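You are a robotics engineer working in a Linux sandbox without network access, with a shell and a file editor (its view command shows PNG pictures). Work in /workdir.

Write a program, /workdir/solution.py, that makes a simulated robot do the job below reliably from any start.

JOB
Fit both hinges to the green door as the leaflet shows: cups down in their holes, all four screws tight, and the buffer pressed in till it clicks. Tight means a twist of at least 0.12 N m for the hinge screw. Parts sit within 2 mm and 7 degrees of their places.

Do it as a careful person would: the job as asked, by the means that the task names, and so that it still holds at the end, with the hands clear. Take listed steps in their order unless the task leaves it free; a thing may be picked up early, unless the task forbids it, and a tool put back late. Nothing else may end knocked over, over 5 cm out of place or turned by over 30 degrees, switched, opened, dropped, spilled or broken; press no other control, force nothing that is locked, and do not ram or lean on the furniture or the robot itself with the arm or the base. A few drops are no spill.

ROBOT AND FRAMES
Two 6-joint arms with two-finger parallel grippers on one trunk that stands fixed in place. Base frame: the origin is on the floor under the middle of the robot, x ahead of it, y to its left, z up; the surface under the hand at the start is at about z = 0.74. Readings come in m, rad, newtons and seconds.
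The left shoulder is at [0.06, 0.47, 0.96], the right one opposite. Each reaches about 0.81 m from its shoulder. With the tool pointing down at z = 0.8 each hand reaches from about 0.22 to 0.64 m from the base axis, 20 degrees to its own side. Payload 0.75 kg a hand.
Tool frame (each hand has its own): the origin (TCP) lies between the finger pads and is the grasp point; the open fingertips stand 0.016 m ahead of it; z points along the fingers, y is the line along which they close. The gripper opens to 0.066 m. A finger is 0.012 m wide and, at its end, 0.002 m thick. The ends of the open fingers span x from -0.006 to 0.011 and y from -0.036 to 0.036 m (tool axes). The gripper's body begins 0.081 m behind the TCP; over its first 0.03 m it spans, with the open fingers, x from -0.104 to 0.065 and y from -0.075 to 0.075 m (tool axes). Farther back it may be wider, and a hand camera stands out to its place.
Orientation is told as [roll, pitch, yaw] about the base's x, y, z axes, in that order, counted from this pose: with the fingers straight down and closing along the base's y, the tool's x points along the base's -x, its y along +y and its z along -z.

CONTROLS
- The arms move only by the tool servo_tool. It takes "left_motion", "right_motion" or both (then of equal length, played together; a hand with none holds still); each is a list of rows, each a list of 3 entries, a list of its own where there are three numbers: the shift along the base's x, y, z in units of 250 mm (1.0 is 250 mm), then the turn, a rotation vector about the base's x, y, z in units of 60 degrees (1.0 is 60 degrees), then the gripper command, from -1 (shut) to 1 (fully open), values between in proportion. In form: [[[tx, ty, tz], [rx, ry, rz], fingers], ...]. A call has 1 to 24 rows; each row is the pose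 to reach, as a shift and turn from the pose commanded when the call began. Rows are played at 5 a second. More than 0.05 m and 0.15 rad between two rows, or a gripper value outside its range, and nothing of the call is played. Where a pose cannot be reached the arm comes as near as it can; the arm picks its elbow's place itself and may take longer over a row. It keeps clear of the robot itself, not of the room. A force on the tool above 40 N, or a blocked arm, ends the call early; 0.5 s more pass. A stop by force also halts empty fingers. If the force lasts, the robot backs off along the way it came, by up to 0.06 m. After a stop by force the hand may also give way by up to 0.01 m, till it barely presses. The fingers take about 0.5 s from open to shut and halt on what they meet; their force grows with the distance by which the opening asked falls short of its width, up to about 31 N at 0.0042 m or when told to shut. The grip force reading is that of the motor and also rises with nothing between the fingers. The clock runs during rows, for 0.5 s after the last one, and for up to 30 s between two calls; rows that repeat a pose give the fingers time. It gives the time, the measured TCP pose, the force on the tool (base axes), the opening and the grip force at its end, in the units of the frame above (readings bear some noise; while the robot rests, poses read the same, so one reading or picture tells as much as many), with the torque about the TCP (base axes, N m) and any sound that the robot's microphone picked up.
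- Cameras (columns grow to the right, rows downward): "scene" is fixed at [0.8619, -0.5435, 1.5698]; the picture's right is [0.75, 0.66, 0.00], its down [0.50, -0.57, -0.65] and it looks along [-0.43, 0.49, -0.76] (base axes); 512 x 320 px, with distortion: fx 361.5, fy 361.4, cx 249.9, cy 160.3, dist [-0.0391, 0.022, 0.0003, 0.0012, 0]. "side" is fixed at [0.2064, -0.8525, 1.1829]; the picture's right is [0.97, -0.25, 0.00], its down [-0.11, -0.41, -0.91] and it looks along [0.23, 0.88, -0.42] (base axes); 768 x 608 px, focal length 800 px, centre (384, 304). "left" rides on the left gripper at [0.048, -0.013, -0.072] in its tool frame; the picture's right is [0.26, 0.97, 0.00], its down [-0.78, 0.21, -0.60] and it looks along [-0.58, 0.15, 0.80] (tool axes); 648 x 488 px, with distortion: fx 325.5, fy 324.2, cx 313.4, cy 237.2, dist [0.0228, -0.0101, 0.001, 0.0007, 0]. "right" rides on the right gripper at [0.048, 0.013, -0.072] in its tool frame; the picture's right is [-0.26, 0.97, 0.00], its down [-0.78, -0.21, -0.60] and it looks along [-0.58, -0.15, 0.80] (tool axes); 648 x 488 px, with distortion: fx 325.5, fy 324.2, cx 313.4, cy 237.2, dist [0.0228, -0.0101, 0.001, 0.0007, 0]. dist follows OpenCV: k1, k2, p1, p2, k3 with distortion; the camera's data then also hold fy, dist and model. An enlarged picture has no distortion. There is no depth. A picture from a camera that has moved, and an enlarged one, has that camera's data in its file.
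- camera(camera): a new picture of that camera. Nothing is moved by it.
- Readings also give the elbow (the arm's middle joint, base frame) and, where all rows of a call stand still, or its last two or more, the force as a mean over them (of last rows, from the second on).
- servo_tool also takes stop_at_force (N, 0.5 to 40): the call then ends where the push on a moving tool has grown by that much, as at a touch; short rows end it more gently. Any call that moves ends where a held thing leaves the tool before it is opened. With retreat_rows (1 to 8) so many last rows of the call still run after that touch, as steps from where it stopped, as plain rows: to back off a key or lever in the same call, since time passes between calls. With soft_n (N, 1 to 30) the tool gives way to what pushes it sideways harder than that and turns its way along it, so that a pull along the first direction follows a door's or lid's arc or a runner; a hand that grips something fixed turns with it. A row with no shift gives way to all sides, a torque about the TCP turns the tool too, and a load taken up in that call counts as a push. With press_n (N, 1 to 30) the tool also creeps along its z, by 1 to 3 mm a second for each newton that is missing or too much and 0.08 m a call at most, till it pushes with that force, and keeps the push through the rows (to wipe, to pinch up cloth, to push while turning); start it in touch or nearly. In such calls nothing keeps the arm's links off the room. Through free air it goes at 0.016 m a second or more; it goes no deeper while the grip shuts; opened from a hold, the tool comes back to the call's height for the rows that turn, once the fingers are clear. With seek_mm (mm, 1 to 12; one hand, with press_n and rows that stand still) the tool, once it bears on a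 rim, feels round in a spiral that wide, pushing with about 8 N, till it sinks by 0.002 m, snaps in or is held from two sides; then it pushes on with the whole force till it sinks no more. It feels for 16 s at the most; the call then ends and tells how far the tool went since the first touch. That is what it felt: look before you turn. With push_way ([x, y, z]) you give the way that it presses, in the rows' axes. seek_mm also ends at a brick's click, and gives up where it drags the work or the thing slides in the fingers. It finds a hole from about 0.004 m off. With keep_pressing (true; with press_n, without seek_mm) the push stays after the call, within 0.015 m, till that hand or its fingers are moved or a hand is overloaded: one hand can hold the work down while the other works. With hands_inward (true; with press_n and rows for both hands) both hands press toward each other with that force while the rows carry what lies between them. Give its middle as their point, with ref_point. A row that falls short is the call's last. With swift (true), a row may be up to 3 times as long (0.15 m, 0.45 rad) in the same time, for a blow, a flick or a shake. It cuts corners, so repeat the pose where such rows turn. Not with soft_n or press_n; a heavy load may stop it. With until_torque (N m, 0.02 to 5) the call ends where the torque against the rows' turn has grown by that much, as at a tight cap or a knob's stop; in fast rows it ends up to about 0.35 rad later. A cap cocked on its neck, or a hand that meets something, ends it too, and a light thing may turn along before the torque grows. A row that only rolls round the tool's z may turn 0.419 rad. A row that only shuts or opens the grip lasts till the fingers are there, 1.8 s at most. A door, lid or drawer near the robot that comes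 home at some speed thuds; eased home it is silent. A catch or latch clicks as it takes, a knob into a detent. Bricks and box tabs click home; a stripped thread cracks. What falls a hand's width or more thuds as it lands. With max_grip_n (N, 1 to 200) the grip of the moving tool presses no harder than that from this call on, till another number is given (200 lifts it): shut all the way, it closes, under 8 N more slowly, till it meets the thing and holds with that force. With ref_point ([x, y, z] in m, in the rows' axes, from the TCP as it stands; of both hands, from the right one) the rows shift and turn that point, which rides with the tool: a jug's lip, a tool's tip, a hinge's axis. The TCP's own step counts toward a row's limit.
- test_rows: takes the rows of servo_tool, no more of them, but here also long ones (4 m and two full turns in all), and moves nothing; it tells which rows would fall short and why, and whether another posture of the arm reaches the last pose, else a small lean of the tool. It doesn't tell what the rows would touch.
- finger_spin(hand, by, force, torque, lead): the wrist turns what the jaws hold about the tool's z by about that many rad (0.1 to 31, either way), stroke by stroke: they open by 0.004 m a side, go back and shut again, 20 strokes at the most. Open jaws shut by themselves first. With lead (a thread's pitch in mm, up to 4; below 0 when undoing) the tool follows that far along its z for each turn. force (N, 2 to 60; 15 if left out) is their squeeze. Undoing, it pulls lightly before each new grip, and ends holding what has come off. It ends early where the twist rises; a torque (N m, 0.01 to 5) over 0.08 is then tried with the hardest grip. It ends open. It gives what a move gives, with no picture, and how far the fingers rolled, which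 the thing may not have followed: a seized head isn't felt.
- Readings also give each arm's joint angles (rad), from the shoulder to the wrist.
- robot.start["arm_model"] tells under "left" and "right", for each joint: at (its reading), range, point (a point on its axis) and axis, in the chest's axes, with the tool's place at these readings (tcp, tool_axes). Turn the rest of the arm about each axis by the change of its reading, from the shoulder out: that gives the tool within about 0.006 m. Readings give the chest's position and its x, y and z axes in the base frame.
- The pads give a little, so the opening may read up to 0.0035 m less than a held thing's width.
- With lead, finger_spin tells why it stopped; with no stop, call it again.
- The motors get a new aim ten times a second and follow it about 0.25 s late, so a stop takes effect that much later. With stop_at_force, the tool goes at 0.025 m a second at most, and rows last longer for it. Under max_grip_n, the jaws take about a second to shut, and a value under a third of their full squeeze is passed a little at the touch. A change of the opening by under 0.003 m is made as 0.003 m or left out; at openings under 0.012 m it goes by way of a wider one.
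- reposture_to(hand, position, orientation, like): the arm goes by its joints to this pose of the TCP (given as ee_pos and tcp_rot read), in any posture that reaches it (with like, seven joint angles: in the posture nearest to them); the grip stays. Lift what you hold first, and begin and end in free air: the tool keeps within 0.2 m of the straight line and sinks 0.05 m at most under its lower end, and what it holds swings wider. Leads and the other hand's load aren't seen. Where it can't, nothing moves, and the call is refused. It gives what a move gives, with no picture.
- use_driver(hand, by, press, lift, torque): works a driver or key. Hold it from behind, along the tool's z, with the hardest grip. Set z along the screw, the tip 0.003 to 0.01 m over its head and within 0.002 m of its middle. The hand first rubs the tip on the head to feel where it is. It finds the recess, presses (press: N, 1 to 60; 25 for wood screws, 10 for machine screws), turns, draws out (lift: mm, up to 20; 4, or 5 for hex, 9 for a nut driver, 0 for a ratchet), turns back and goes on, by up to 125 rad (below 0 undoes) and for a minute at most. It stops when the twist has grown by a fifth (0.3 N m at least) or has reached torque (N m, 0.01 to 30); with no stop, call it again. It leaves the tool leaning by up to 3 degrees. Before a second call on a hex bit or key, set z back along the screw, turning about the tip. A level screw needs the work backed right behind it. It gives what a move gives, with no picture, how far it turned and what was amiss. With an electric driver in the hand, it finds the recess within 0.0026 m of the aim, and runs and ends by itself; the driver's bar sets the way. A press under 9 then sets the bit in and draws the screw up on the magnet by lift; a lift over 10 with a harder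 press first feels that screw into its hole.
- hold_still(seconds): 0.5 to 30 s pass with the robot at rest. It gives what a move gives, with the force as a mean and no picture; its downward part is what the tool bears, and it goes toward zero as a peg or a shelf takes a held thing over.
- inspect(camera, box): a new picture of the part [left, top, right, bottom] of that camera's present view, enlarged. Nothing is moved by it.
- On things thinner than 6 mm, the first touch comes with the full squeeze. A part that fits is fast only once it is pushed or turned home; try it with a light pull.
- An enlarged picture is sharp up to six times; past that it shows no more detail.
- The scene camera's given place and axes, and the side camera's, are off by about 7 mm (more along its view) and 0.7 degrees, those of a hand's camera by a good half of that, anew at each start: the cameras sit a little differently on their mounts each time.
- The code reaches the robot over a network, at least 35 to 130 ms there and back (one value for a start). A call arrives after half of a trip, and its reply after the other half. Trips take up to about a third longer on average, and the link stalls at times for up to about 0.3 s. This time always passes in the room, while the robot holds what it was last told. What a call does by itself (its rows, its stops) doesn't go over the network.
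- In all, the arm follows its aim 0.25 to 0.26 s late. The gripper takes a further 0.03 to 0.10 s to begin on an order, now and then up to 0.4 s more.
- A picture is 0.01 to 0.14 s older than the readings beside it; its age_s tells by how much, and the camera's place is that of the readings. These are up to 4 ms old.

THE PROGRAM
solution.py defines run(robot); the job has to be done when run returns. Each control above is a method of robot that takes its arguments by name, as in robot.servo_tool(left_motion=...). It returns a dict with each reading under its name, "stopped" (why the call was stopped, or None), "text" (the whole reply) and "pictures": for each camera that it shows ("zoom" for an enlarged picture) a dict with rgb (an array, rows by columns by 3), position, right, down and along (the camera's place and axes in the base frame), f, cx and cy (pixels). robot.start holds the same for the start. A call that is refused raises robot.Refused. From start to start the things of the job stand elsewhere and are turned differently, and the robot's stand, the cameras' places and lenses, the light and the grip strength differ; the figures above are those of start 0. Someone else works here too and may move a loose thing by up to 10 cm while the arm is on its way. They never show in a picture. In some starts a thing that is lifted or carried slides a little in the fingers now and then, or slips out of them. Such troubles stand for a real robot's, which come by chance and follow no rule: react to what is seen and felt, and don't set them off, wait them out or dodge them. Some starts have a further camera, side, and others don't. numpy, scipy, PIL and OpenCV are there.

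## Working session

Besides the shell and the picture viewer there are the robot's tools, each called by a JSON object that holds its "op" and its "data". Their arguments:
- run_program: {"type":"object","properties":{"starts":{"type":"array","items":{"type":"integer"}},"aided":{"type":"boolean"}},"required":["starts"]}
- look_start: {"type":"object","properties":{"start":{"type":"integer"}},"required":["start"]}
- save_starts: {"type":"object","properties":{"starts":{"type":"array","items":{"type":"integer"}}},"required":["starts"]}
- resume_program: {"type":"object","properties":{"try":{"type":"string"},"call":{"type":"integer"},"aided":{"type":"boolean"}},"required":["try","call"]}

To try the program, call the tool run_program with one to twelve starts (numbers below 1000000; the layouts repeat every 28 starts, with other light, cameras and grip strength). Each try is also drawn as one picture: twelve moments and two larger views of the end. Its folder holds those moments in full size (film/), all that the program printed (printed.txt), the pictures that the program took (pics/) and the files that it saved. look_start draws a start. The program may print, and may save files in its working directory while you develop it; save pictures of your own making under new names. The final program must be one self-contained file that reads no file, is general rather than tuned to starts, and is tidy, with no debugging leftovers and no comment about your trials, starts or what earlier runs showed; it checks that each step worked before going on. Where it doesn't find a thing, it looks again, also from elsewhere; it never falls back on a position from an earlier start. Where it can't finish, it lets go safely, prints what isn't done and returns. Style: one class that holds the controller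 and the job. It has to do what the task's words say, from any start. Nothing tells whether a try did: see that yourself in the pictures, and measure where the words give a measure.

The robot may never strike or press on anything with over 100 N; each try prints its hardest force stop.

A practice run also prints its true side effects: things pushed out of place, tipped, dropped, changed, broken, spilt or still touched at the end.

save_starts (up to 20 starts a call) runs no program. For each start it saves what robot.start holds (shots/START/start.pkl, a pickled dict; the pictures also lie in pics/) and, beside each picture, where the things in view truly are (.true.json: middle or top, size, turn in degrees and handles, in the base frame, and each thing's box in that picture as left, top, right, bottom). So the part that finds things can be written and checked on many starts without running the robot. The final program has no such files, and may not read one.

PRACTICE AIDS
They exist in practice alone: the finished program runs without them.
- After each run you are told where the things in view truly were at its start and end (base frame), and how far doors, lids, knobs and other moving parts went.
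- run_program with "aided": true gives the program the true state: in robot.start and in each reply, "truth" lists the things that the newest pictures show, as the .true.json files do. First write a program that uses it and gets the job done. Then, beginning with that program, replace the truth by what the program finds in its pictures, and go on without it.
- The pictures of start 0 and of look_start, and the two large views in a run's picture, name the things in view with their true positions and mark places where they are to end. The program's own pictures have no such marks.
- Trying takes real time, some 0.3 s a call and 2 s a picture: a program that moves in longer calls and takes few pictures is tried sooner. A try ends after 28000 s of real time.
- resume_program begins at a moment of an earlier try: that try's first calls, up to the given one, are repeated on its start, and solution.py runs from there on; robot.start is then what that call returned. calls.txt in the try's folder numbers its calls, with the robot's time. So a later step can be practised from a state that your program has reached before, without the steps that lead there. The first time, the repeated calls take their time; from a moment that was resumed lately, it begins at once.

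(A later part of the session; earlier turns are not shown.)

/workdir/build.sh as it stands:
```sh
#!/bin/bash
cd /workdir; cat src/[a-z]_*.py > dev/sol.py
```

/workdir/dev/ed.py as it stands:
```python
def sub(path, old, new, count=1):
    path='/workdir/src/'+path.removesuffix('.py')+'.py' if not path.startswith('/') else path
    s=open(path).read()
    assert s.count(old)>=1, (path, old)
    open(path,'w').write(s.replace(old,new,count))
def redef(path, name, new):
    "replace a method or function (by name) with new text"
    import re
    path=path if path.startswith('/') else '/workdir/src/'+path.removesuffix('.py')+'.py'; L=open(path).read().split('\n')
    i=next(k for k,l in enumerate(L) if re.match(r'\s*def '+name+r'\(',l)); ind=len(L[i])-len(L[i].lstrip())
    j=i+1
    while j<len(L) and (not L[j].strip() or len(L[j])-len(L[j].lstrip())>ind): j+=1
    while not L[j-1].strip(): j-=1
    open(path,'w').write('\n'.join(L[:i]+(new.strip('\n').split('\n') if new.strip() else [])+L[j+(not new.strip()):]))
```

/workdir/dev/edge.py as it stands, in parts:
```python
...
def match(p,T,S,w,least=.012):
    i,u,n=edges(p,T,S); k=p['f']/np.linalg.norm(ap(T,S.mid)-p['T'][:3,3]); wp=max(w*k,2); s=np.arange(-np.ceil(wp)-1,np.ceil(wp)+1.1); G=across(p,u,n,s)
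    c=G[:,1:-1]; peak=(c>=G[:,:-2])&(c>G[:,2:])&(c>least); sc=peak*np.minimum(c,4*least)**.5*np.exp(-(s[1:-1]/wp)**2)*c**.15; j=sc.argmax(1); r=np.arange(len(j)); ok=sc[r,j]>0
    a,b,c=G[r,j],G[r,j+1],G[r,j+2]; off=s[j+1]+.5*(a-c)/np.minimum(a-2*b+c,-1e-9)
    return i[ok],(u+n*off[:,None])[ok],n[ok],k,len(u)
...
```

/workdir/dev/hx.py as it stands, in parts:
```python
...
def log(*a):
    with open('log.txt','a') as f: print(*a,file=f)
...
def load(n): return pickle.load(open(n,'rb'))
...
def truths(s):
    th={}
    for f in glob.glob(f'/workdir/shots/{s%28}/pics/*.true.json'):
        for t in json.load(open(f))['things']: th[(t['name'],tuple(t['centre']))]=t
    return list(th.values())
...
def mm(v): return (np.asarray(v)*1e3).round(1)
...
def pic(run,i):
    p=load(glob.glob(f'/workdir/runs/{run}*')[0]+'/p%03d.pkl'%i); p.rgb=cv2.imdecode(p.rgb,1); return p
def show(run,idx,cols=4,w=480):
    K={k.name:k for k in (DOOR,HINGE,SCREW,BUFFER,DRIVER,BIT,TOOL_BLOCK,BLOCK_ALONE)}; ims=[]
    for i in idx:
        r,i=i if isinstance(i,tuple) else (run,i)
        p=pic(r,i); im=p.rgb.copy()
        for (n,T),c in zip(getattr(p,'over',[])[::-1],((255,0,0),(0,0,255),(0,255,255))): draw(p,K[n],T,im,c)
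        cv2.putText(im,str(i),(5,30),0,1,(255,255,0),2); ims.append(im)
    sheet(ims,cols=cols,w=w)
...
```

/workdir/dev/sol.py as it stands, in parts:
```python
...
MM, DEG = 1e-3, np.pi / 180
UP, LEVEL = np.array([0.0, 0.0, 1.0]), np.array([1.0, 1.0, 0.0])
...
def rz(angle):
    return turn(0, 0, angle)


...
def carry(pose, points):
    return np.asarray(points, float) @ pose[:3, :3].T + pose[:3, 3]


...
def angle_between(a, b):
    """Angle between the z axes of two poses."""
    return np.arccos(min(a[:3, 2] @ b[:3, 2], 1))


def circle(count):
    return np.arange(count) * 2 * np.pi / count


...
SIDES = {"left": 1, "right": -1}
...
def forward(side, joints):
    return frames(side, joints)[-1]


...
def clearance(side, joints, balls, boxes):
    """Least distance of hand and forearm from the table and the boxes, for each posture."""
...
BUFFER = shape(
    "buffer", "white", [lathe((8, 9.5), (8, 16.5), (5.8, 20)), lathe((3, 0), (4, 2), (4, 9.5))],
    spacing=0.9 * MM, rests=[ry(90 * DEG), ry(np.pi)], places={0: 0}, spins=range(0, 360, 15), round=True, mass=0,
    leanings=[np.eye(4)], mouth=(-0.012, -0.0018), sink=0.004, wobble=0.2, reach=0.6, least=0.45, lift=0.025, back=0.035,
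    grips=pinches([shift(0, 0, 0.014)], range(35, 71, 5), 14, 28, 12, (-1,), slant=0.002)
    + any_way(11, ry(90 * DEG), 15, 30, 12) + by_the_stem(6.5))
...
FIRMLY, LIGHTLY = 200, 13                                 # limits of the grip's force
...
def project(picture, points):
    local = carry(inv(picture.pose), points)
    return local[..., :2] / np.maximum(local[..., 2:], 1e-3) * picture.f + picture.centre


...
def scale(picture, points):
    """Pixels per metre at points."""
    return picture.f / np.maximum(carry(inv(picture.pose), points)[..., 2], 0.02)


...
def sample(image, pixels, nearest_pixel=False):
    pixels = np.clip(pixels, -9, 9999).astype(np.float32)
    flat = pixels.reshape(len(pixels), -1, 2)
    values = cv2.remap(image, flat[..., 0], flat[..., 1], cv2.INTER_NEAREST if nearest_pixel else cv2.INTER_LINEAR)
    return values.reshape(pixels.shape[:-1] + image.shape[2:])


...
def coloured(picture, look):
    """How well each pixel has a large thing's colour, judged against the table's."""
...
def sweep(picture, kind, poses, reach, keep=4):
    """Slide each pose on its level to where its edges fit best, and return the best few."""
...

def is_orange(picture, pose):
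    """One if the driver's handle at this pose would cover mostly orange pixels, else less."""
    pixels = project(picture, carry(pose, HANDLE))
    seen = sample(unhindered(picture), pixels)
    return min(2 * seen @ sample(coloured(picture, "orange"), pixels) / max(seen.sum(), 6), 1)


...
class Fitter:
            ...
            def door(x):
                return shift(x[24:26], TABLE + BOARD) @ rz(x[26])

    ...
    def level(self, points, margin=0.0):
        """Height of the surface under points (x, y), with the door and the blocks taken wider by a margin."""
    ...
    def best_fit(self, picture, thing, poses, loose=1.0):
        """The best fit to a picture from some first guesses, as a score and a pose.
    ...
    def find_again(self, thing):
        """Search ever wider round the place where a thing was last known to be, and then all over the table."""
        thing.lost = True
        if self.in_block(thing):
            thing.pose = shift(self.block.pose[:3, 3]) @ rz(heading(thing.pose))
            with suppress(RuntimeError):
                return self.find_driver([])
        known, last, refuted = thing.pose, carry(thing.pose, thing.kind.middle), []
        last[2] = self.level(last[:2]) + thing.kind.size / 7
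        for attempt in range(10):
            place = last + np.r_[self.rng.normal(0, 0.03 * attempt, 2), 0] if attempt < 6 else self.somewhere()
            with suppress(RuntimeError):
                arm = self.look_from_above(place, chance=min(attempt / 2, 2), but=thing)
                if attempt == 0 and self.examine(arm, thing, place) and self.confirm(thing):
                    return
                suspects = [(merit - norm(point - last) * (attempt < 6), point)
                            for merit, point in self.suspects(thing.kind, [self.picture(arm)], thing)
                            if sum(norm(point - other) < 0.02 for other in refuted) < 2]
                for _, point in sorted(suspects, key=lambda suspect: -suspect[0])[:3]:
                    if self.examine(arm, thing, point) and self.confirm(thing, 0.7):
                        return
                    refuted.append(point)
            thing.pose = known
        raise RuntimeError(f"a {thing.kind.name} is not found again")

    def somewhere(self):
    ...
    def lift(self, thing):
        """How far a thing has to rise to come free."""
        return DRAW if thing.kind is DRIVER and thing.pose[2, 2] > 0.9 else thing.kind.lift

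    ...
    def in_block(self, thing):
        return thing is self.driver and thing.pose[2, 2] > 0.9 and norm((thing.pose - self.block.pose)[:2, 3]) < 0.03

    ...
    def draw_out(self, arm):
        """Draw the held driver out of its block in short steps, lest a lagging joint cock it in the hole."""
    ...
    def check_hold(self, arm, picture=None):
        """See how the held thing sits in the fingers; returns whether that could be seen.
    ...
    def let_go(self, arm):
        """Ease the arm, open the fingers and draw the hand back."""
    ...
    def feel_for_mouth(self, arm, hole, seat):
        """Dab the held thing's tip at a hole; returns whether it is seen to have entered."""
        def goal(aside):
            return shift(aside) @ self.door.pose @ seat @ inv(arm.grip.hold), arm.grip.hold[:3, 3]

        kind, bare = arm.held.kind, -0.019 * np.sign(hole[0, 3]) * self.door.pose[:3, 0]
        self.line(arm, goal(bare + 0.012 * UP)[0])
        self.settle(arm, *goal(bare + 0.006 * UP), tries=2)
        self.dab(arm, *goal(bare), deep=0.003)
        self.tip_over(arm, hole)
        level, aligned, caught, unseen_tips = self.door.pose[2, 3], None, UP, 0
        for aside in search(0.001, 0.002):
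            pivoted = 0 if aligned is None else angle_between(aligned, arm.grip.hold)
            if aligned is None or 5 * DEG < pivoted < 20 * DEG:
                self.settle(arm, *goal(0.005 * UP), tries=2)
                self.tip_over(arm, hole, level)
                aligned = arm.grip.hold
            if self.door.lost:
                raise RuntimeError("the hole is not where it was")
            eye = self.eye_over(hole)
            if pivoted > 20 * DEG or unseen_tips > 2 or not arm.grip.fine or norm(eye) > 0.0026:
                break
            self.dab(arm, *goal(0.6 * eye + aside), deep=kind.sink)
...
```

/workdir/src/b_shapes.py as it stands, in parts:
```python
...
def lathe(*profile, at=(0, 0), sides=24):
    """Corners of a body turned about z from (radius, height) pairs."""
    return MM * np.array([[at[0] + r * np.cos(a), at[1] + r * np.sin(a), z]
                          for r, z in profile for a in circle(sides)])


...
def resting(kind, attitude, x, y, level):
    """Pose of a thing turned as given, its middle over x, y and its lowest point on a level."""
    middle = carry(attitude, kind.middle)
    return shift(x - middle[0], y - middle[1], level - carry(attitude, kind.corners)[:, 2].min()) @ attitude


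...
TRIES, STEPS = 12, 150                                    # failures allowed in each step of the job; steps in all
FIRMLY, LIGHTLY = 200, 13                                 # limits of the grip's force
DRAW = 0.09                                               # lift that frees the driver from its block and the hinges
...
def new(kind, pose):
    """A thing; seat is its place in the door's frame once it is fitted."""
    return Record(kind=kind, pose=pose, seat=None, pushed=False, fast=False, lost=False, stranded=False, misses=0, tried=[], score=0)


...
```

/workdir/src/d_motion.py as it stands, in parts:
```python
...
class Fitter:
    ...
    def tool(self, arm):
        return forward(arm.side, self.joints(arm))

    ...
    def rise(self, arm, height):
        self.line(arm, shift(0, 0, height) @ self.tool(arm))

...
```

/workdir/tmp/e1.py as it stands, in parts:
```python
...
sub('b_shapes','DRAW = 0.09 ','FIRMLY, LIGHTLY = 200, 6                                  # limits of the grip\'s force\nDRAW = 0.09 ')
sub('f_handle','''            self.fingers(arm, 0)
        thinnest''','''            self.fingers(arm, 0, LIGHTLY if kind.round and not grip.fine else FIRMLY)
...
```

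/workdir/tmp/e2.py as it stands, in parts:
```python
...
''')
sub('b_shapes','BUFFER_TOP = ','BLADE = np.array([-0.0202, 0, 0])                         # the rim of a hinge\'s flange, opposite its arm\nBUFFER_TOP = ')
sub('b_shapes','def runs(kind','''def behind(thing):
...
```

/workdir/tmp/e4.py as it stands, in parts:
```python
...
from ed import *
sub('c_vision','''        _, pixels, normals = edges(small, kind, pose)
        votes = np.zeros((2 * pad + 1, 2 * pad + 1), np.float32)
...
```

```bash
cd /workdir; for s in 291 293 298; do echo "== $s"; grep -E "STEP|FAIL|HOE|DROP|CLEAR|END|plough (left|right)" runs/067_start$s/log.txt | cut -c1-150 | head -60; done
```

```text
== 291
  0 STEP find the parts and the tools g t=0 real=0
 79 STEP fit hinge 1 fit_hinge t=270 real=337
 89 DROP 0.66 -0.02 162.6412920251244 [660. -20. 790.]
 96 DROPPED [658.9   9.7 742.4]
155 STEP fit hinge 2 fit_hinge t=436 real=522
224 STEP set screw 3 stand t=590 real=700
277 STEP set screw 1 stand t=704 real=860
305 FAIL the right arm was stopped: stopped in row 7 (right hand): the force on the tool passed its limit at 47 N (the readings are from after the sto
306 STEP set screw 1 stand t=775 real=952
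396 FAIL the screw does not come into a grip that serves | 
397 STEP set screw 1 stand t=982 real=1223
425 STEP set screw 4 stand t=1039 real=1318
425 FAIL no grip brings the screw to its place | 
426 STEP get at a screw by the door's far edge make_room t=1044 real=1324
434 plough right [398.3   0.5 753.2] [-49.   0.   0.] [ 0.38  0.16 -0.91]
455 STEP get at a screw by the door's far edge make_room t=1101 real=1419
462 plough right [352.1   3.8 753.1] [-49.  -0.   0.] [ 0.38  0.16 -0.91]
484 STEP get at a screw by the door's far edge make_room t=1158 real=1513
484 CLEAR screw [507.9  96.4 757.3]
507 HOE [658.9   9.7 742.4]
528 plough left [674.9 -10.8 741.4] [-63.2  49.1   0. ] [ 0.76 -0.59 -0.26]
543 HOED [601.9  52.8 742.5] ([0.617, 0.054, 0.744], 77) pic 116
543 CLEAR screw [601.9  52.8 742.5]
578 STEP fit hinge 2 fit_hinge t=1349 real=1711
610 STEP set screw 3 stand t=1408 real=1784
641 STEP set screw 4 stand t=1479 real=1886
695 FAIL the screw left the fingers | ('stopped in row 9 (left hand): the held thing left the tool; the commanded pose is now the measured one', 0.0, 
696 STEP see whether a screw is in its hole look_again t=1605 real=2026
709 STEP set screw 4 stand t=1638 real=2058
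758 FAIL the left arm was stopped: stopped in row 14 (left hand): the arm was blocked; the commanded pose is now the measured one | 
759 STEP set screw 4 stand t=1747 real=2226
761 FAIL the left arm was stopped: stopped in row 6 (left hand): the arm was blocked; the commanded pose is now the measured one | 
762 STEP set screw 4 stand t=1754 real=2262
766 FAIL the screw left the fingers | ('stopped in row 4 (left hand): the held thing left the tool; the commanded pose is now the measured one', 0.0, 
767 STEP set screw 4 stand t=1763 real=2292
870 FAIL the screw does not come into a grip that serves | 
871 STEP set screw 2 stand t=2043 real=3022
933 FAIL a screw is not found again | 
934 STEP set screw 2 stand t=2176 real=3426
1030 FAIL a screw is not found again | 
1031 STEP set screw 2 stand t=2377 real=4056
1094 FAIL a screw is not found again | 
1095 STEP set screw 2 stand t=2514 real=4491
1146 FAIL a screw is not found again | 
END ['set screw 4', 'set screw 2', 'tighten screw 1', 'tighten screw 3', 'shift the door back', 'set the buffer', 'press the buffer in'] 1147 calls re
== 293
  0 STEP find the parts and the tools g t=0 real=0
 71 STEP fit hinge 1 fit_hinge t=249 real=315
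 85 DROP 0.68 0.1 inf [680. 100. 752.]
 99 DROPPED [705.6 108.1 756.9]
156 STEP fit hinge 2 fit_hinge t=430 real=519
194 STEP set screw 3 stand t=511 real=614
252 STEP set screw 1 stand t=640 real=793
299 STEP set screw 4 stand t=734 real=963
299 FAIL no grip brings the screw to its place | 
300 STEP get at a screw by the door's far edge make_room t=742 real=975
308 plough right [402.   -1.2 752.9] [-49.    0.4   0. ] [ 0.38  0.16 -0.91]
330 STEP get at a screw by the door's far edge make_room t=800 real=1069
337 plough right [355.    1.9 753.1] [-49.    0.4   0. ] [ 0.41  0.   -0.91]
359 STEP get at a screw by the door's far edge make_room t=856 real=1164
359 CLEAR screw [ 511.  -136.7  757.2]
383 HOE [705.6 108.1 756.9]
432 plough left [719.9  97.4 737.7] [-57.3  55.8   0. ] [ 0.64 -0.63 -0.44]
447 HOED [655.8 157.2 755.2] ([0.647, 0.16, 0.748], 180) pic 94
447 CLEAR screw [655.8 157.2 755.2]
449 FAIL the hinge left the fingers | ('stopped in row 21 (left hand): the held thing left the tool; the commanded pose is now the measured one', 0.0,
450 STEP get at a screw by the door's far edge make_room t=1057 real=1404
450 CLEAR hinge [441.7  49.3 769.9]
497 FAIL a hinge is not found again | 
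498 STEP get at a screw by the door's far edge make_room t=1330 real=1823
498 CLEAR hinge [441.7  49.3 769.9]
543 FAIL a hinge is not found again | 
544 STEP get at a screw by the door's far edge make_room t=1625 real=2287
544 CLEAR hinge [441.7  49.3 769.9]
589 FAIL a hinge is not found again | 
590 STEP get at a screw by the door's far edge make_room t=1911 real=2733
590 CLEAR hinge [441.7  49.3 769.9]
643 FAIL a hinge is not found again | 
644 STEP get at a screw by the door's far edge make_room t=2252 real=3260
644 CLEAR hinge [441.7  49.3 769.9]
694 FAIL a hinge is not found again | 
695 STEP get at a screw by the door's far edge make_room t=2586 real=3813
695 CLEAR hinge [441.7  49.3 769.9]
743 FAIL a hinge is not found again | 
744 STEP get at a screw by the door's far edge make_room t=2905 real=4333
744 CLEAR hinge [441.7  49.3 769.9]
789 FAIL a hinge is not found again | 
790 STEP get at a screw by the door's far edge make_room t=3208 real=4815
790 CLEAR hinge [441.7  49.3 769.9]
829 FAIL a hinge is not found again | 
830 STEP get at a screw by the door's far edge make_room t=3427 real=5147
830 CLEAR hinge [441.7  49.3 769.9]
881 FAIL a hinge is not found again | 
882 STEP get at a screw by the door's far edge make_room t=3795 real=5725
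882 CLEAR hinge [441.7  49.3 769.9]
928 FAIL a hinge is not found again | 
929 STEP get at a screw by the door's far edge make_room t=4093 real=6140
929 CLEAR hinge [441.7  49.3 769.9]
976 FAIL a hinge is not found again | 
977 STEP fit hinge 1 fit_hinge t=4408 real=6580
1030 FAIL a hinge is not found again | 
1031 STEP fit hinge 1 fit_hinge t=4729 real=7060
1073 FAIL a hinge is not found again | 
1074 STEP fit hinge 1 fit_hinge t=4997 real=7473
1121 FAIL a hinge is not found again | 
END ["get at a screw by the door's far edge", 'fit hinge 1', 'set screw 1', 'set screw 4', 'set screw 2', 'tighten screw 3', 'shift the door back', 's
== 298
  0 STEP find the parts and the tools g t=0 real=0
 75 STEP fit hinge 1 fit_hinge t=242 real=278
 85 DROP 0.675 -0.045 inf [675. -45. 752.]
 96 DROPPED [691.5 -54.3 756.9]
152 STEP fit hinge 2 fit_hinge t=409 real=460
207 STEP set screw 3 stand t=529 real=601
280 FAIL the screw left the fingers | ('stopped in row 1 (left hand): the held thing left the tool; the commanded pose is now the measured one', 0.0, 
281 STEP see whether a screw is in its hole look_again t=687 real=805
294 STEP set screw 3 stand t=720 real=843
334 FAIL the screw does not find its hole | 
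335 STEP fit hinge 2 fit_hinge t=817 real=972
370 STEP set screw 3 stand t=885 real=1047
403 STEP set screw 1 stand t=956 real=1158
442 STEP see whether a screw is in its hole look_again t=1041 real=1307
454 STEP fit hinge 1 fit_hinge t=1077 real=1344
487 STEP set screw 1 stand t=1143 real=1418
518 STEP set screw 4 stand t=1197 real=1507
518 FAIL no grip brings the screw to its place | 
519 STEP get at a screw by the door's far edge make_room t=1205 real=1517
526 plough right [401.1   7.2 753.3] [-49.   -0.8   0. ] [ 0.38  0.16 -0.91]
547 STEP get at a screw by the door's far edge make_room t=1259 real=1595
554 plough right [354.4   9.7 753.4] [-49.   -0.7   0. ] [ 0.41  0.   -0.91]
575 STEP get at a screw by the door's far edge make_room t=1315 real=1677
575 CLEAR screw [ 510.5 -126.7  758. ]
597 HOE [691.5 -54.3 756.9]
618 plough right [707.5 -44.6 743. ] [-66.8 -44.    0. ] [ 0.81  0.53 -0.24]
633 HOED [632.9 -93.  756.9] ([0.635, -0.089, 0.748], 180) pic 138
633 CLEAR screw [632.9 -93.  756.9]
673 STEP fit hinge 1 fit_hinge t=1510 real=1899
706 STEP set screw 1 stand t=1570 real=1961
736 STEP set screw 4 stand t=1636 real=2045
797 FAIL the screw does not find its hole | 
798 STEP set screw 4 stand t=1773 real=2203
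830 STEP set screw 2 stand t=1839 real=2311
864 STEP tighten screw 1 drive t=1915 real=2411
903 STEP tighten screw 2 drive t=1985 real=2497
922 STEP tighten screw 3 drive t=2017 real=2548
940 STEP tighten screw 4 drive t=2046 real=2595
957 FAIL the screw has not gone down | 
957 STEP see whether a screw is in its hole look_again t=2076 real=2643
970 STEP tighten screw 4 drive t=2103 real=2675
1000 STEP put the driver back stow_driver t=2163 real=2755
1013 STEP shift the door back push_door_back t=2186 real=2782
1022 plough left [261.9  11.3 746.5] [82.   2.1  0. ] [-0. -0. -1.]
1046 STEP set the buffer stand t=2254 real=2854
1046 FAIL no grip brings the buffer to its place | 
1047 STEP set the buffer stand t=2260 real=2860
END ['press the buffer in'] 1105 calls real 2994 2371.4 cpu 313 rss 580
```

```bash
cd /workdir && cat dev/part.sh; dev/part.sh 067_start291 296 330 130; echo ...; dev/part.sh 067_start291 735 775 130
```

```text
#!/bin/bash
# part.sh RUN FROM TO : compact log
awk -v a=$2 -v b=$3 '$1>=a && $1<=b' runs/$1*/log.txt | cut -c1-200 | sed 's/  */ /g; s/ deep / d/; s/\[ /[/g; s/ \]/]/g' | awk '/ dab | bear | shove /{printf "%s", $0; next}{print}' | cut -c1-${4:-360}
296 hold True 0.49 w 9.6 [2.7 25.6 -3.5] [-2.3 0.3 2.4] pic 66
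298 door True 0.64 [501.3 1.6] 0.26 hinge -0.1 [0.0, 0.0] pic 67
300 dab [-1.4 1.2 0.3] d0 301 dab [0.7 -1.5 -0.1] d0 302 dab [1.3 0.9 0.6] d0.003 303 hold True 0.57 w 9.6 [-4.7 59.4 -7.9] [-0.7 
303 door True 0.60 [494.8 -6.8] 0.26 hinge 2.0 [0.0, 0.0] pic 68
303 tip [-14. 1.6 -0.] ([0.586, -0.136, 0.767], 24)
304 dab [6.5 3.4 33.2] d0 305 FAIL the right arm was stopped: stopped in row 7 (right hand): the force on the tool passed its limi
306 STEP set screw 1 stand t=775 real=952
310 take_aim False
311 hold True 0.58 w 9.9 [-7.9 82.5 -4.7] [0.2 1. 3.2] pic 69
313 hold True 0.57 w 9.9 [-7.8 81.5 -3.9] [0.2 0.9 3.1] pic 70
315 dab [0. -0.3 -0.7] d0 316 dab [1.2 1.4 4.1] d0.003 320 refine screw True 0.68 moved 17 axis 3 spin -1 pic 71
320 set down
320 grip screw right fine z [0.53 0. -0.85] x [-0.8 0. -0.5] q [1.2 1. 1.1 -0.7 1.5 -0.9]
322 refine screw False 0.25 moved 0 axis 0 spin -0 pic 72
326 examine screw [395. -105. 761.] True 0.78
326 grip screw right rough z [0.75 0. 0.67] x [0.7 0. -0.7] q [1.2 0.9 1.3 -0.9 1.3 -0.9]
329 refine screw False 0.35 moved 0 axis 0 spin 0 pic 74
...
736 examine screw [545. 330. 750.] False 0.10
737 examine screw [545. 135. 743.] False 0.06
738 examine screw [570. 120. 743.] False 0.00
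742 examine screw [545. 80. 743.] True 0.77
742 grip screw left rough z [0.75 0. 0.67] x [0.7 0. -0.7] q [0.8 0.6 1.9 0.5 -0.4 -0.3]
746 refine screw True 0.52 moved 15 axis 7 spin 2 pic 177
746 grip screw left rough z [0.75 0. 0.67] x [0.7 0. -0.7] q [0.8 0.7 1.8 0.9 -0.5 -0.6]
748 refine screw True 0.52 moved 4 axis 4 spin 1 pic 178
750 dab [-0.1 1.4 -1.] d0 751 dab [-0.3 -0.7 0.5] d0 752 dab [1. -2.3 2.5] d0.002 753 dab [0.3 -1.4 2.4] d0.002 754 shut w 6.2
756 hold True 0.35 w 6.4 [0.1 -35.3 0.6] [-0.4 0.4 0.4] ROUGH pic 179
758 FAIL the left arm was stopped: stopped in row 14 (left hand): the arm was blocked; the commanded pose is now the measured one 
759 STEP set screw 4 stand t=1747 real=2226
761 FAIL the left arm was stopped: stopped in row 6 (left hand): the arm was blocked; the commanded pose is now the measured one |
762 STEP set screw 4 stand t=1754 real=2262
764 SHORT ["left hand out of reach, approached as far as the arm can: row 2 (row 2: the arm can't take that pose from this posture
765 take_aim False
766 FAIL the screw left the fingers | ('stopped in row 4 (left hand): the held thing left the tool; the commanded pose is now the 
767 STEP set screw 4 stand t=1763 real=2292
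770 take_aim False
772 examine screw [490. -23. 761.] True 0.65
772 grip screw left rough z [0.75 0. 0.67] x [0.7 0. -0.7] q [1.1 0.8 1.4 -1.2 0.6 -1.4]
775 refine screw False 0.38 moved 0 axis 0 spin 0 pic 181
```

View /workdir/runs/067_start291/film.png

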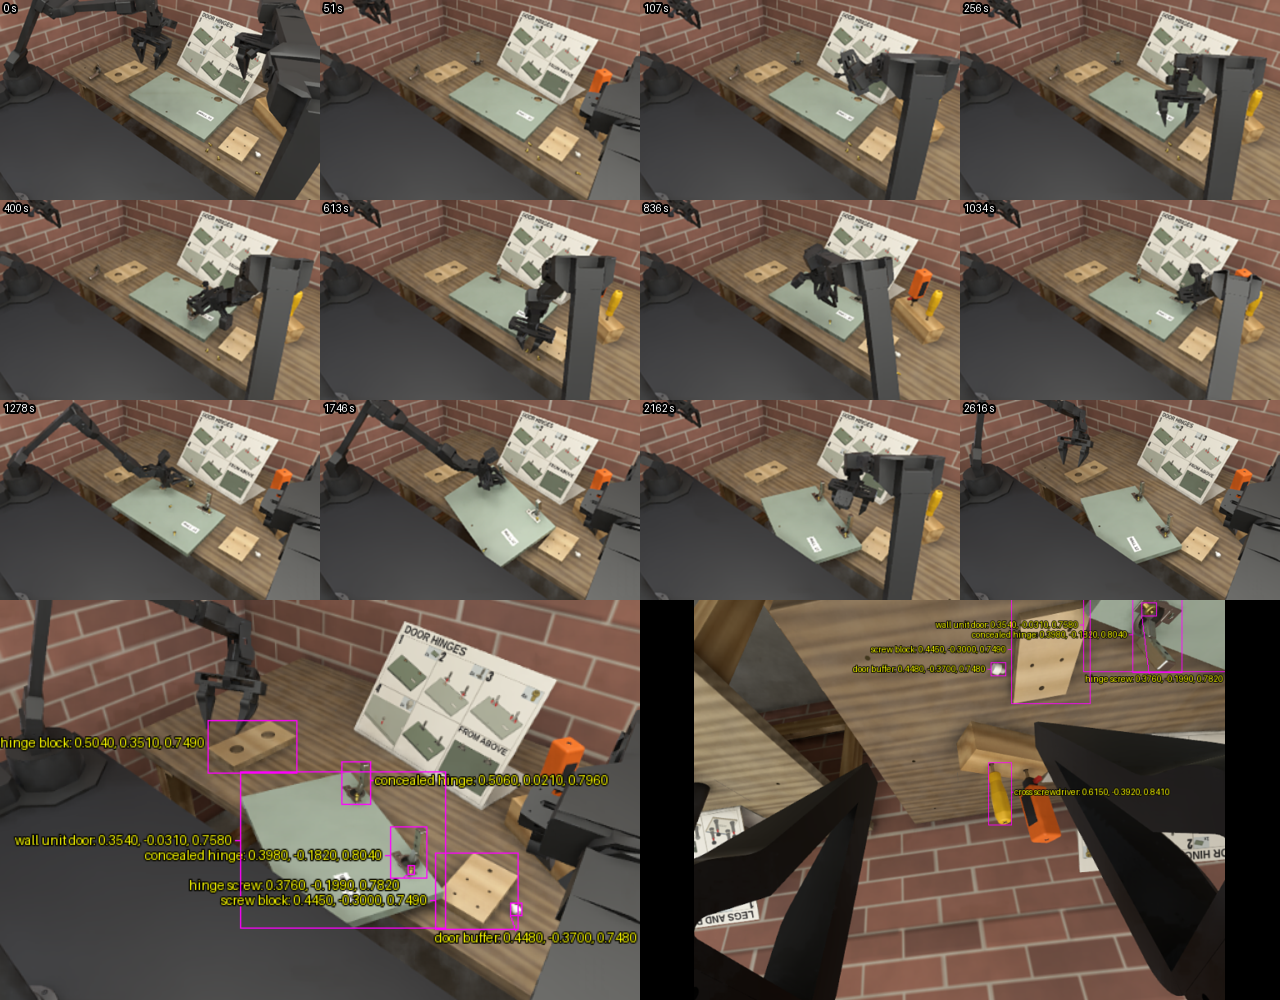

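```bash
cd /workdir && cat > dev/t40.py <<'EOF'
import sys; sys.path.insert(0,'/workdir/dev')
from hx import *
import glob
for f in sorted(glob.glob('runs/067_start291/stop*.pkl')):
    st=load(f[:-4]); print(f,st.n,len(st.path)); 
    P=np.vstack([st.q0,st.path]); T=forward(st.side,P)
    print(' clear',mm(clearance(st.side,P,st.balls,st.boxes))[:20]); print(' tcp',mm(T[::3,:3,3])[:8].tolist()); print(' at',mm(forward(st.side,st.q1)[:3,3]),st.q0,st.q1)
for i in (177,178,179,180): print(i,[(t['name'][:9],t['centre'],t['yaw'],t['tilt']) for t in pic('067_start291',i).truth if t['name'] in('wall unit door','hinge screw','concealed hinge')])
show('067_start291',[177,178,179,180],4,320)
EOF
python dev/t40.py; dev/part.sh 067_start298 1013 1047 200; grep -h leaflet -r runs/067_start298/*.txt | head -3 | cut -c1-200; python - <<'EOF'
import sys; sys.path.insert(0,'/workdir/dev')
from hx import *
print([(t['name'],t['centre'],t['yaw']) for t in truths(298) if t['name']=='leaflet'])
EOF
```

```text
1013 refine driver True 0.74 moved 3 axis 1 spin 2 pic 217
1013 STEP shift the door back push_door_back t=2186 real=2782
1016 shut w 0.0
1018 shut w 0.0
1020 dab [-0.5 3.6 -2.] d0 1021 dab [1.6 -2.1 1.2] d0 1022 dab [0.8 -1.7 1.4] d0 1022 plough left [261.9 11.3 746.5] [82. 2.1 0.] [-0. -0. -1.]
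1023 plough [0.1 -1. 1.3] lead [0. 0. 0.] F [-0.6, 1.8, -0.2]
1024 plough [5.8 -3.2 5.2] lead [8. 0.7 -0.6] F [-1.7, 2.6, 0.9]
1025 plough [8.8 -2.8 4.5] lead [15.9 2.5 -3.2] F [-4.1, 3.5, 4.6]
1026 plough [8.9 -2.8 4.5] lead [23.9 4.2 -5.5] F [-9.2, 9.9, 7.8]
1027 plough [16.2 -5.7 4.6] lead [31.9 5.9 -7.7] F [-7.5, 4.8, 8.8]
1028 plough [16.2 -5.7 4.7] lead [39.8 9.1 -8.] F [-10.8, 7.8, 9.5]
1029 plough [31. -3.7 4.6] lead [47.7 12.4 -8.] F [-7.7, 2.0, 6.7]
1030 plough [31.1 -3.6 4.7] lead [55.6 14.8 -8.] F [-9.2, 3.2, 8.6]
1031 plough [51.9 3.3 4.3] lead [63.6 17.2 -8.] F [-4.0, 0.6, 7.0]
1032 plough [52. 3.4 4.4] lead [71.6 16.4 -8.] F [-10.9, 6.9, 9.3]
1033 plough [67.7 2.2 4.3] lead [79.6 15.6 -8.] F [-6.4, 1.9, 5.4]
1034 plough [67.8 2.2 4.3] lead [87.6 15.6 -8.] F [-11.2, 7.7, 8.4]
1035 plough [79. 1. 4.2] lead [95.6 15.6 -8.] F [-9.0, 5.1, 6.7]
1036 plough [79. 1. 4.2] lead [98.6 16.2 -8.] F [-9.5, 6.3, 9.5]
1037 plough [85.9 0.7 4.] lead [101.5 16.8 -8.] F [-7.0, 2.2, 6.0]
1038 plough [85.5 -0.2 3.1] lead [81.9 1. 4.1] F [3.2, -3.6, -1.2]
1046 door True 0.76 [478.9 43.5] 11.88 pic 219
1046 door True 0.85 [480.2 43.5] 12.03 pic 219
1046 STEP set the buffer stand t=2254 real=2854
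1046 FAIL no grip brings the buffer to its place | 
1047 STEP set the buffer stand t=2260 real=2860
[]Traceback (most recent call last):
  File "/workdir/dev/t40.py", line 5, in <module>
    st=load(f[:-4]); print(f,st.n,len(st.path));
  File "/workdir/dev/hx.py", line 12, in load
    def load(n): return pickle.load(open(n,'rb'))
                                    ~~~~^^^^^^^^
FileNotFoundError: [Errno 2] No such file or directory: 'runs/067_start291/stop758'
```

View /workdir/tmp/a.png

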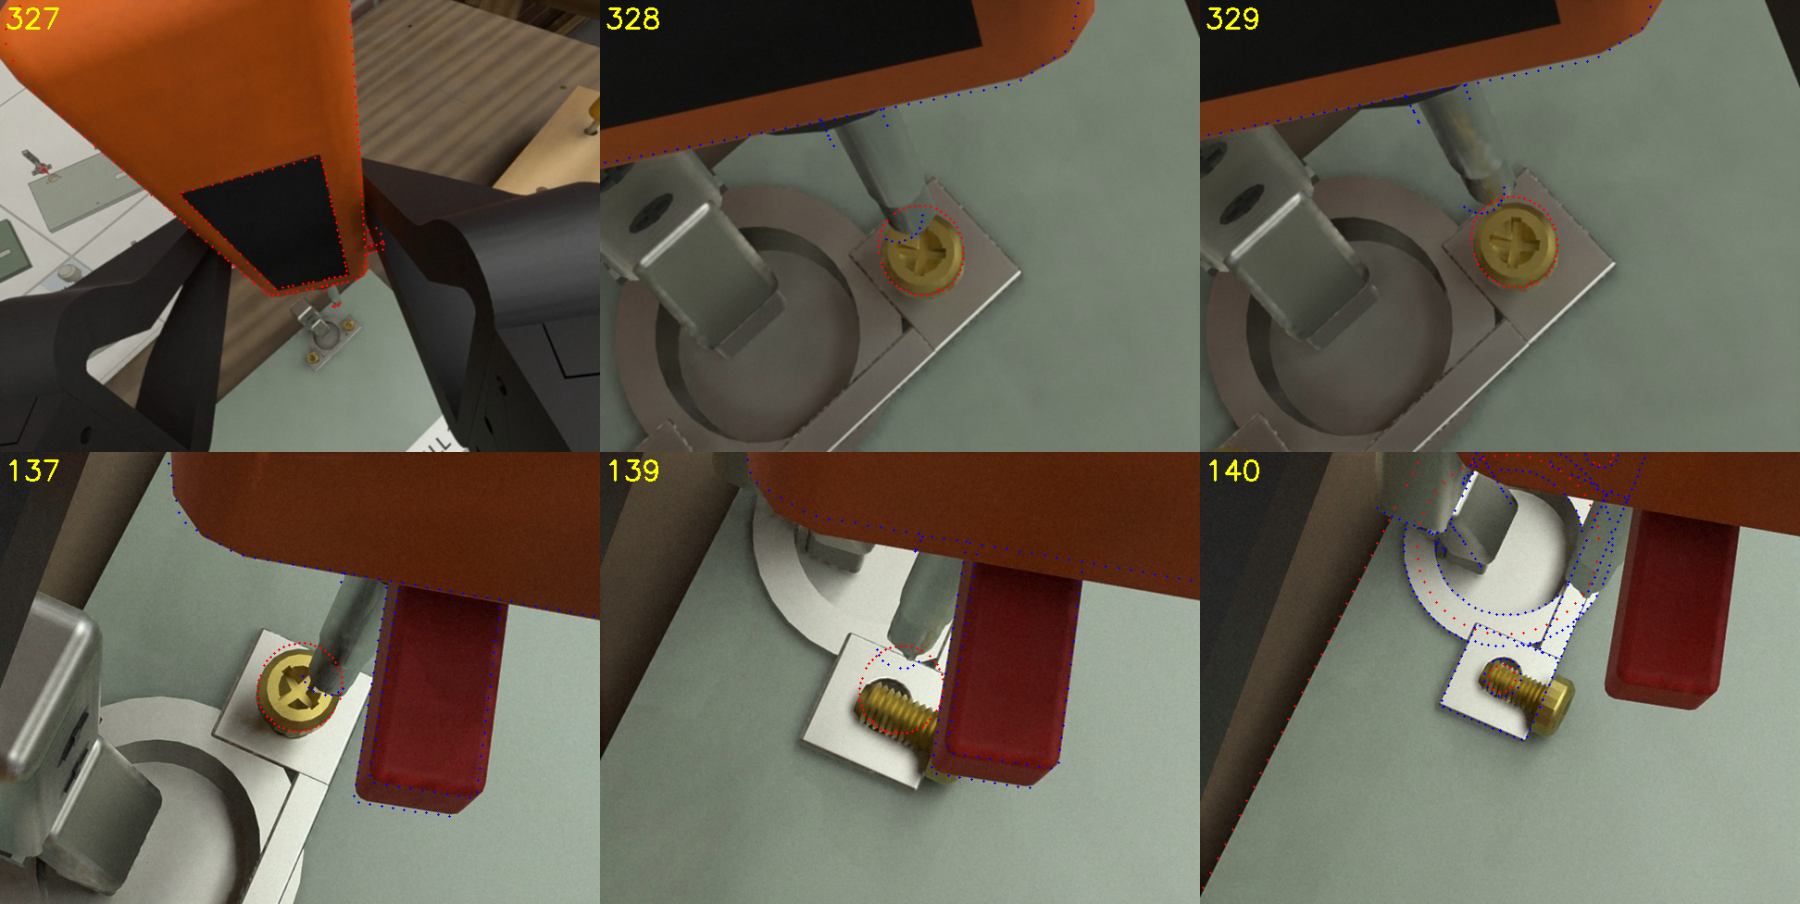

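```bash
cd /workdir && sed -i 's/load(f\[:-4\])/load(f)/' dev/t40.py && python dev/t40.py; python - <<'EOF'
import sys; sys.path.insert(0,'/workdir/dev')
from hx import *
for i in (0,1,2,3,4,5,6,217,218,219):
    print(i,[(t['name'][:9],t['centre'],t['yaw']) for t in pic('067_start298',i).truth if t['name'] in('wall unit door','leaflet','hinge block','screw block')])
EOF
```

```text
runs/067_start291/stop758.pkl 757 32
 clear [ -1.2   1.9  19.8  23.   31.6  33.9  41.9  47.6  60.3 103.7 117.4 145.5 189.3 219.5 219.5 205.5 197.6 191.9 186.8 181.3]
 tcp [[507.9, 101.3, 776.1], [516.0, 75.5, 813.3], [521.5, 51.8, 852.5], [524.4, 30.3, 893.5], [521.2, -11.2, 997.6], [519.2, -19.4, 1011.5], [485.9, -32.8, 974.0], [468.6, -13.9, 925.1]]
 at [507.1   8.9 855.1] [ 0.82  0.77  1.71  1.13 -0.42 -0.78] [ 0.88  0.73  1.55  0.96 -0.32 -1.01]
runs/067_start291/stop761.pkl 760 21
 clear [ 69.   99.5 128.7 135.2 131.3 126.4 137.  167.2 198.3 211.9 211.9 182.7 157.1  77.   57.8  48.8  45.7  45.5  43.5  35.3]
 tcp [[504.5, 13.6, 849.0], [530.2, 20.3, 918.0], [496.9, 7.9, 912.0], [528.4, 44.9, 985.2], [510.0, 58.8, 931.2], [479.0, 95.2, 864.9], [448.0, 141.1, 818.9], [431.4, 168.6, 801.0]]
 at [516.5  18.8 845.4] [ 0.88  0.72  1.55  1.13 -0.29 -1.18] [ 0.81  0.72  1.52  1.02 -0.11 -1.36]
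runs/067_start291/stop766.pkl 765 23
 clear [ 62.6  64.9  83.5 116.4 146.9 177.  206.4 230.8 250.4 251.2 251.2 227.7 196.6 158.7  75.8  57.2  43.2  38.2  38.3  39.9]
 tcp [[496.4, 7.3, 843.0], [492.6, -18.2, 891.3], [534.2, -12.6, 987.5], [559.4, 4.6, 1054.4], [538.5, 31.0, 969.4], [503.3, 76.6, 887.5], [473.9, 114.4, 843.2], [446.0, 150.1, 813.1]]
 at [484.  -15.4 869.2] [ 0.81  0.71  1.52  1.36  0.   -1.71] [ 0.79  0.69  1.46  1.24  0.21 -1.73]
177 [('concealed', [0.523, 0.122, 0.789], -88.0, 0), ('concealed', [0.525, -0.108, 0.789], -89.0, 0), ('hinge scr', [0.512, -0.132, 0.766], -147.0, 0), ('hinge scr', [0.322, -0.105, 0.767], -9.0, 1), ('hinge scr', [0.511, 0.098, 0.766], 151.0, 0), ('hinge scr', [0.512, 0.114, 0.764], 33.0, 77), ('wall unit', [0.414, 0.006, 0.749], -90.0, 0)]
178 [('concealed', [0.523, 0.122, 0.789], -88.0, 0), ('concealed', [0.525, -0.108, 0.789], -89.0, 0), ('hinge scr', [0.512, -0.132, 0.766], -147.0, 0), ('hinge scr', [0.322, -0.105, 0.767], -9.0, 1), ('hinge scr', [0.511, 0.098, 0.766], 151.0, 0), ('hinge scr', [0.512, 0.114, 0.764], 33.0, 77), ('wall unit', [0.414, 0.006, 0.749], -90.0, 0)]
179 [('concealed', [0.515, 0.127, 0.79], -87.0, 0), ('concealed', [0.522, -0.102, 0.79], -87.0, 0), ('hinge scr', [0.511, -0.127, 0.767], -146.0, 0), ('hinge scr', [0.319, -0.105, 0.767], -7.0, 0), ('hinge scr', [0.503, 0.103, 0.767], 151.0, 0), ('hinge scr', [0.5, 0.115, 0.765], -6.0, 86), ('wall unit', [0.408, 0.009, 0.749], -88.0, 0)]
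180 [('concealed', [0.506, 0.018, 0.796], -119.0, 2), ('concealed', [0.397, -0.185, 0.804], -118.0, 2), ('hinge scr', [0.375, -0.201, 0.782], -176.0, 2), ('hinge scr', [0.318, -0.138, 0.004], 40.0, 77), ('hinge scr', [0.483, 0.002, 0.773], 107.0, 2), ('hinge scr', [0.459, -0.109, 0.004], 75.0, 77), ('wall unit', [0.354, -0.033, 0.758], -118.0, 2)]
0 [('wall unit', [0.505, 0.0, 0.749], -90.0), ('hinge blo', [0.515, 0.31, 0.749], -90.0), ('screw blo', [0.445, -0.3, 0.749], -90.0), ('leaflet', [0.801, 0.056, 0.873], -76.0)]
1 [('hinge blo', [0.515, 0.31, 0.749], -90.0), ('wall unit', [0.505, 0.0, 0.749], -90.0), ('leaflet', [0.801, 0.056, 0.873], -76.0), ('screw blo', [0.445, -0.3, 0.749], -90.0)]
2 [('hinge blo', [0.515, 0.31, 0.749], -90.0), ('screw blo', [0.445, -0.3, 0.749], -90.0)]
3 [('hinge blo', [0.515, 0.31, 0.749], -90.0), ('screw blo', [0.445, -0.3, 0.749], -90.0)]
4 [('hinge blo', [0.515, 0.31, 0.749], -90.0), ('screw blo', [0.445, -0.3, 0.749], -90.0), ('wall unit', [0.505, 0.0, 0.749], -90.0)]
5 [('wall unit', [0.505, 0.0, 0.749], -90.0), ('screw blo', [0.445, -0.3, 0.749], -90.0), ('hinge blo', [0.515, 0.31, 0.749], -90.0), ('leaflet', [0.801, 0.056, 0.873], -76.0)]
6 [('screw blo', [0.445, -0.3, 0.749], -90.0), ('wall unit', [0.505, 0.0, 0.749], -90.0), ('hinge blo', [0.515, 0.31, 0.749], -90.0)]
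217 [('screw blo', [0.445, -0.3, 0.749], -90.0), ('leaflet', [0.802, 0.057, 0.873], -76.0), ('wall unit', [0.407, 0.015, 0.749], -89.0), ('hinge blo', [0.515, 0.31, 0.749], -90.0)]
218 [('wall unit', [0.481, 0.043, 0.749], -78.0), ('hinge blo', [0.515, 0.317, 0.749], -88.0), ('screw blo', [0.445, -0.3, 0.749], -90.0), ('leaflet', [0.802, 0.057, 0.873], -76.0)]
219 [('wall unit', [0.481, 0.043, 0.749], -78.0), ('screw blo', [0.445, -0.3, 0.749], -90.0), ('hinge blo', [0.515, 0.317, 0.749], -88.0)]
```

View /workdir/tmp/a.png

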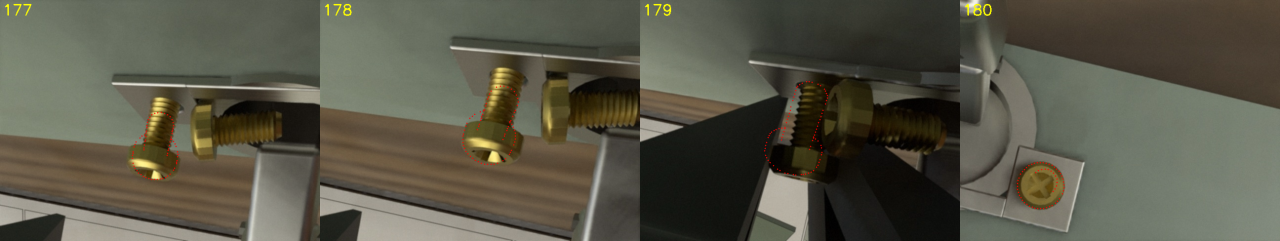

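```bash
cd /workdir && cat > dev/t41.py <<'EOF'
"achieved rise after a grip"
import sys,re; sys.path.insert(0,'/workdir/dev')
from hx import *
R={}
for run in sorted(glob.glob('runs/06[4-7]_start*')):
    try: S=load(run+'/state.pkl')
    except Exception: continue
    L=open(run+'/log.txt').read().split('\n'); kind=None
    for i,l in enumerate(L):
        m=re.match(r'\s*\d+ grip (\w+)',l)
        if m: kind=m[1]
        if 'shut w' in l and ' hold ' in L[i+1]:
            n=int(l.split()[0]); d=[d for d in S.dabs if d[-1]<n][-1]; p=load(run+'/p%03d.pkl'%int(L[i+1].split()[-1]))
            R.setdefault(kind,[]).append((round(1e3*(p.tool[2,3]-forward(SIDES[d[0]],d[8])[2,3]),1),run[5:],n))
for k,v in R.items(): v.sort(); print(k,len(v),v[:6],'median',v[len(v)//2][0])
EOF
python dev/t41.py
```

```text
hinge 142 [(np.float64(19.0), '067_start298', 129), (np.float64(19.9), '066_start270', 673), (np.float64(21.0), '066_start252', 112), (np.float64(21.1), '066_start270', 721), (np.float64(21.7), '066_start270', 847), (np.float64(21.8), '066_start270', 649)] median 26.0
screw 212 [(np.float64(-0.4), '067_start291', 754), (np.float64(13.1), '066_start263', 337), (np.float64(13.2), '066_start267', 692), (np.float64(13.5), '067_start291', 494), (np.float64(14.1), '066_start252', 202), (np.float64(14.1), '066_start263', 479)] median 19.3
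buffer 29 [(np.float64(16.6), '064_start215', 575), (np.float64(16.9), '067_start300', 550), (np.float64(17.1), '066_start254', 596), (np.float64(17.9), '067_start298', 1059), (np.float64(18.6), '067_start294', 627), (np.float64(18.7), '065_start231', 567)] median 19.7
driver 37 [(np.float64(15.4), '064_start204', 639), (np.float64(15.4), '067_start301', 548), (np.float64(15.7), '065_start227', 615), (np.float64(15.7), '065_start229', 562), (np.float64(15.9), '064_start204', 579), (np.float64(16.2), '064_start215', 475)] median 17.6
```

```bash
cd /workdir && cat > /tmp/e.py <<'EOF'
import sys; sys.path.insert(0,'/workdir/dev')
from ed import *
sub('f_handle','''        if self.in_block(thing):
            self.draw_out(arm)
        else:
            self.rise(arm, self.lift(thing))
        self.check_hold(arm)
''','''        if self.in_block(thing):
            self.draw_out(arm)
        else:
            self.lift_off(arm)
        self.check_hold(arm)

    def lift_off(self, arm):
        """Lift the thing that has just been gripped; if it does not come along, let it go."""
        thing, height = arm.held, self.tool(arm)[2, 3]
        self.rise(arm, thing.kind.lift)
        if self.tool(arm)[2, 3] < height + 0.006:
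            self.let_go(arm)
            thing.lost = self.door.lost = True
            raise RuntimeError(f"the {thing.kind.name} is stuck")
''')
sub('c_vision','''def is_orange(''','''def alike(picture, kind, a, b):
    """Whether a thing takes up much the same place at two poses, in the room or in a picture."""
    ends = np.outer([kind.corners[:, 2].min(), kind.corners[:, 2].max()], UP)
    apart = norm(project(picture, carry(a, ends)) - project(picture, carry(b, ends)), axis=1).mean()
    return (apart < kind.size / 4 * scale(picture, a[:3, 3])
            or norm(carry(a, kind.middle) - carry(b, kind.middle)) < min(kind.size / 3, 0.015))


def is_orange(''')
redef('e_look','examine','''
    def examine(self, arm, thing, point, again=False):
        """Look closely round a point for a thing: as it was just seen, resting in a usual way, or leaning."""
        kind, score, pose = thing.kind, 0, None
        reach = 0.012 + kind.size / 4
        picture = self.picture(arm, point, kind.size + 2 * reach)

        def unknown(pose):
            return not any(alike(picture, kind, pose, other.pose)
                           for other in self.things if other.kind is kind and other is not thing)

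        for group in (None, kind.rests, kind.leanings, kind.rests):
            poses = [thing.pose] * again if group is None else [
                resting(kind, rz(angle) @ attitude, *point[:2], self.level(point[:2], -kind.size / 9))
                for attitude in group for angle in circle(36)]
            poses = [*filter(unknown, sweep(picture, kind, poses, reach, 12))] if poses and score < 0.6 else []
            merit, fitted = self.best_fit(picture, thing, poses, 2.0) if poses else (0, None)
            if merit > score and unknown(fitted):
                score, pose = merit, fitted
            if score > 0.3:
                point = carry(pose, kind.middle)
        if kind is BUFFER and pose is not None:           # corners of white paper look much like it
            paper = coloured(picture, "white") * (1 - coloured(picture, "green"))
            score *= sample(paper, project(picture, carry(pose, kind.middle) + lathe((18, 0)))).mean() < 0.35
        thing.score = score
        if score > kind.least:
            thing.pose = pose
        return score > kind.least
''')
sub('e_look','''        for attempt in range(10):
            place = last''','''        for attempt in range(10 if thing.searches < SEARCHES else 0):
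            place = last''')
sub('e_look','''            thing.pose = known
        raise''','''            thing.pose = known
        thing.searches += 1
        raise''')
sub('b_shapes','misses=0, tried=[], score=0)','misses=0, searches=0, tried=[], score=0)')
sub('b_shapes','FIRMLY, LIGHTLY =','SEARCHES = 4                                              # vain searches before a thing is given up\nFIRMLY, LIGHTLY =')
sub('g_job','''        kind, bare = arm.held.kind, -0.019''','''        kind, first, bare = arm.held.kind, arm.grip.hold, -0.019''')
sub('g_job','''            pivoted = 0 if aligned is None else angle_between(aligned, arm.grip.hold)
            if aligned is None or 5 * DEG < pivoted < 20 * DEG:
''','''            pivoted = angle_between(first if aligned is None else aligned, arm.grip.hold)
            if pivoted < 20 * DEG and (aligned is None or pivoted > 5 * DEG):
''')
EOF
python /tmp/e.py && ./build.sh; cp -r src src_pre_tidy; awk 'length>120{print FILENAME":"FNR": "length}' src/*.py | awk -F: '{c[$1]++}END{for(k in c)print k,c[k]}'; grep -n "\.score = \|\.error\|\.left\b\|\.score, " src/*.py | cut -c1-140
```

```text
src/d_motion.py 4
src/b_shapes.py 17
src/e_look.py 14
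src/g_job.py 15
src/f_handle.py 7
src/c_vision.py 2
src/e_look.py:214:        thing.score, pose = self.best_fit(picture, thing, [thing.pose])
src/e_look.py:217:            thing.score, pose = max((thing.score, pose), self.best_fit(picture, thing, sweep(picture, kind, poses, 0.01, 3
src/e_look.py:246:        thing.score = score
src/e_look.py:332:            self.driver.score = fit.score
src/e_look.py:344:        self.block.pose, self.block.score = fit.pose if fit.score > 0.3 else pose, fit.score
src/e_look.py:428:        self.door.score = fit.score if fit.count > 50 else 0
src/e_look.py:445:        self.door.score = fit.score if fit.count > 50 else 0
src/e_look.py:461:        self.door.score = fit.score if fit.count >= 30 else 0
src/f_handle.py:171:                       key=lambda fit: fit.score, default=fit)
src/f_handle.py:174:        arm.held.score = fit.score
src/f_handle.py:175:        grip.first_score = grip.first_score or max(fit.score, 0.35)
src/g_job.py:150:        hinge.score, hinge.error = fit.score, error
src/g_job.py:321:            thing.score, thing.error = fit.score, untwist(inv(mouth) @ fit.pose)
src/g_job.py:351:        self.driver.score = fit.score
src/g_job.py:357:        screw.score = fit.score
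src/g_job.py:432:        buffer.left = carry(self.tool(arm), point)[2] - self.door.pose[2, 3] - HOME - BUFFER_TOP[2]
src/g_job.py:449:        self.block.score = fit.score
```

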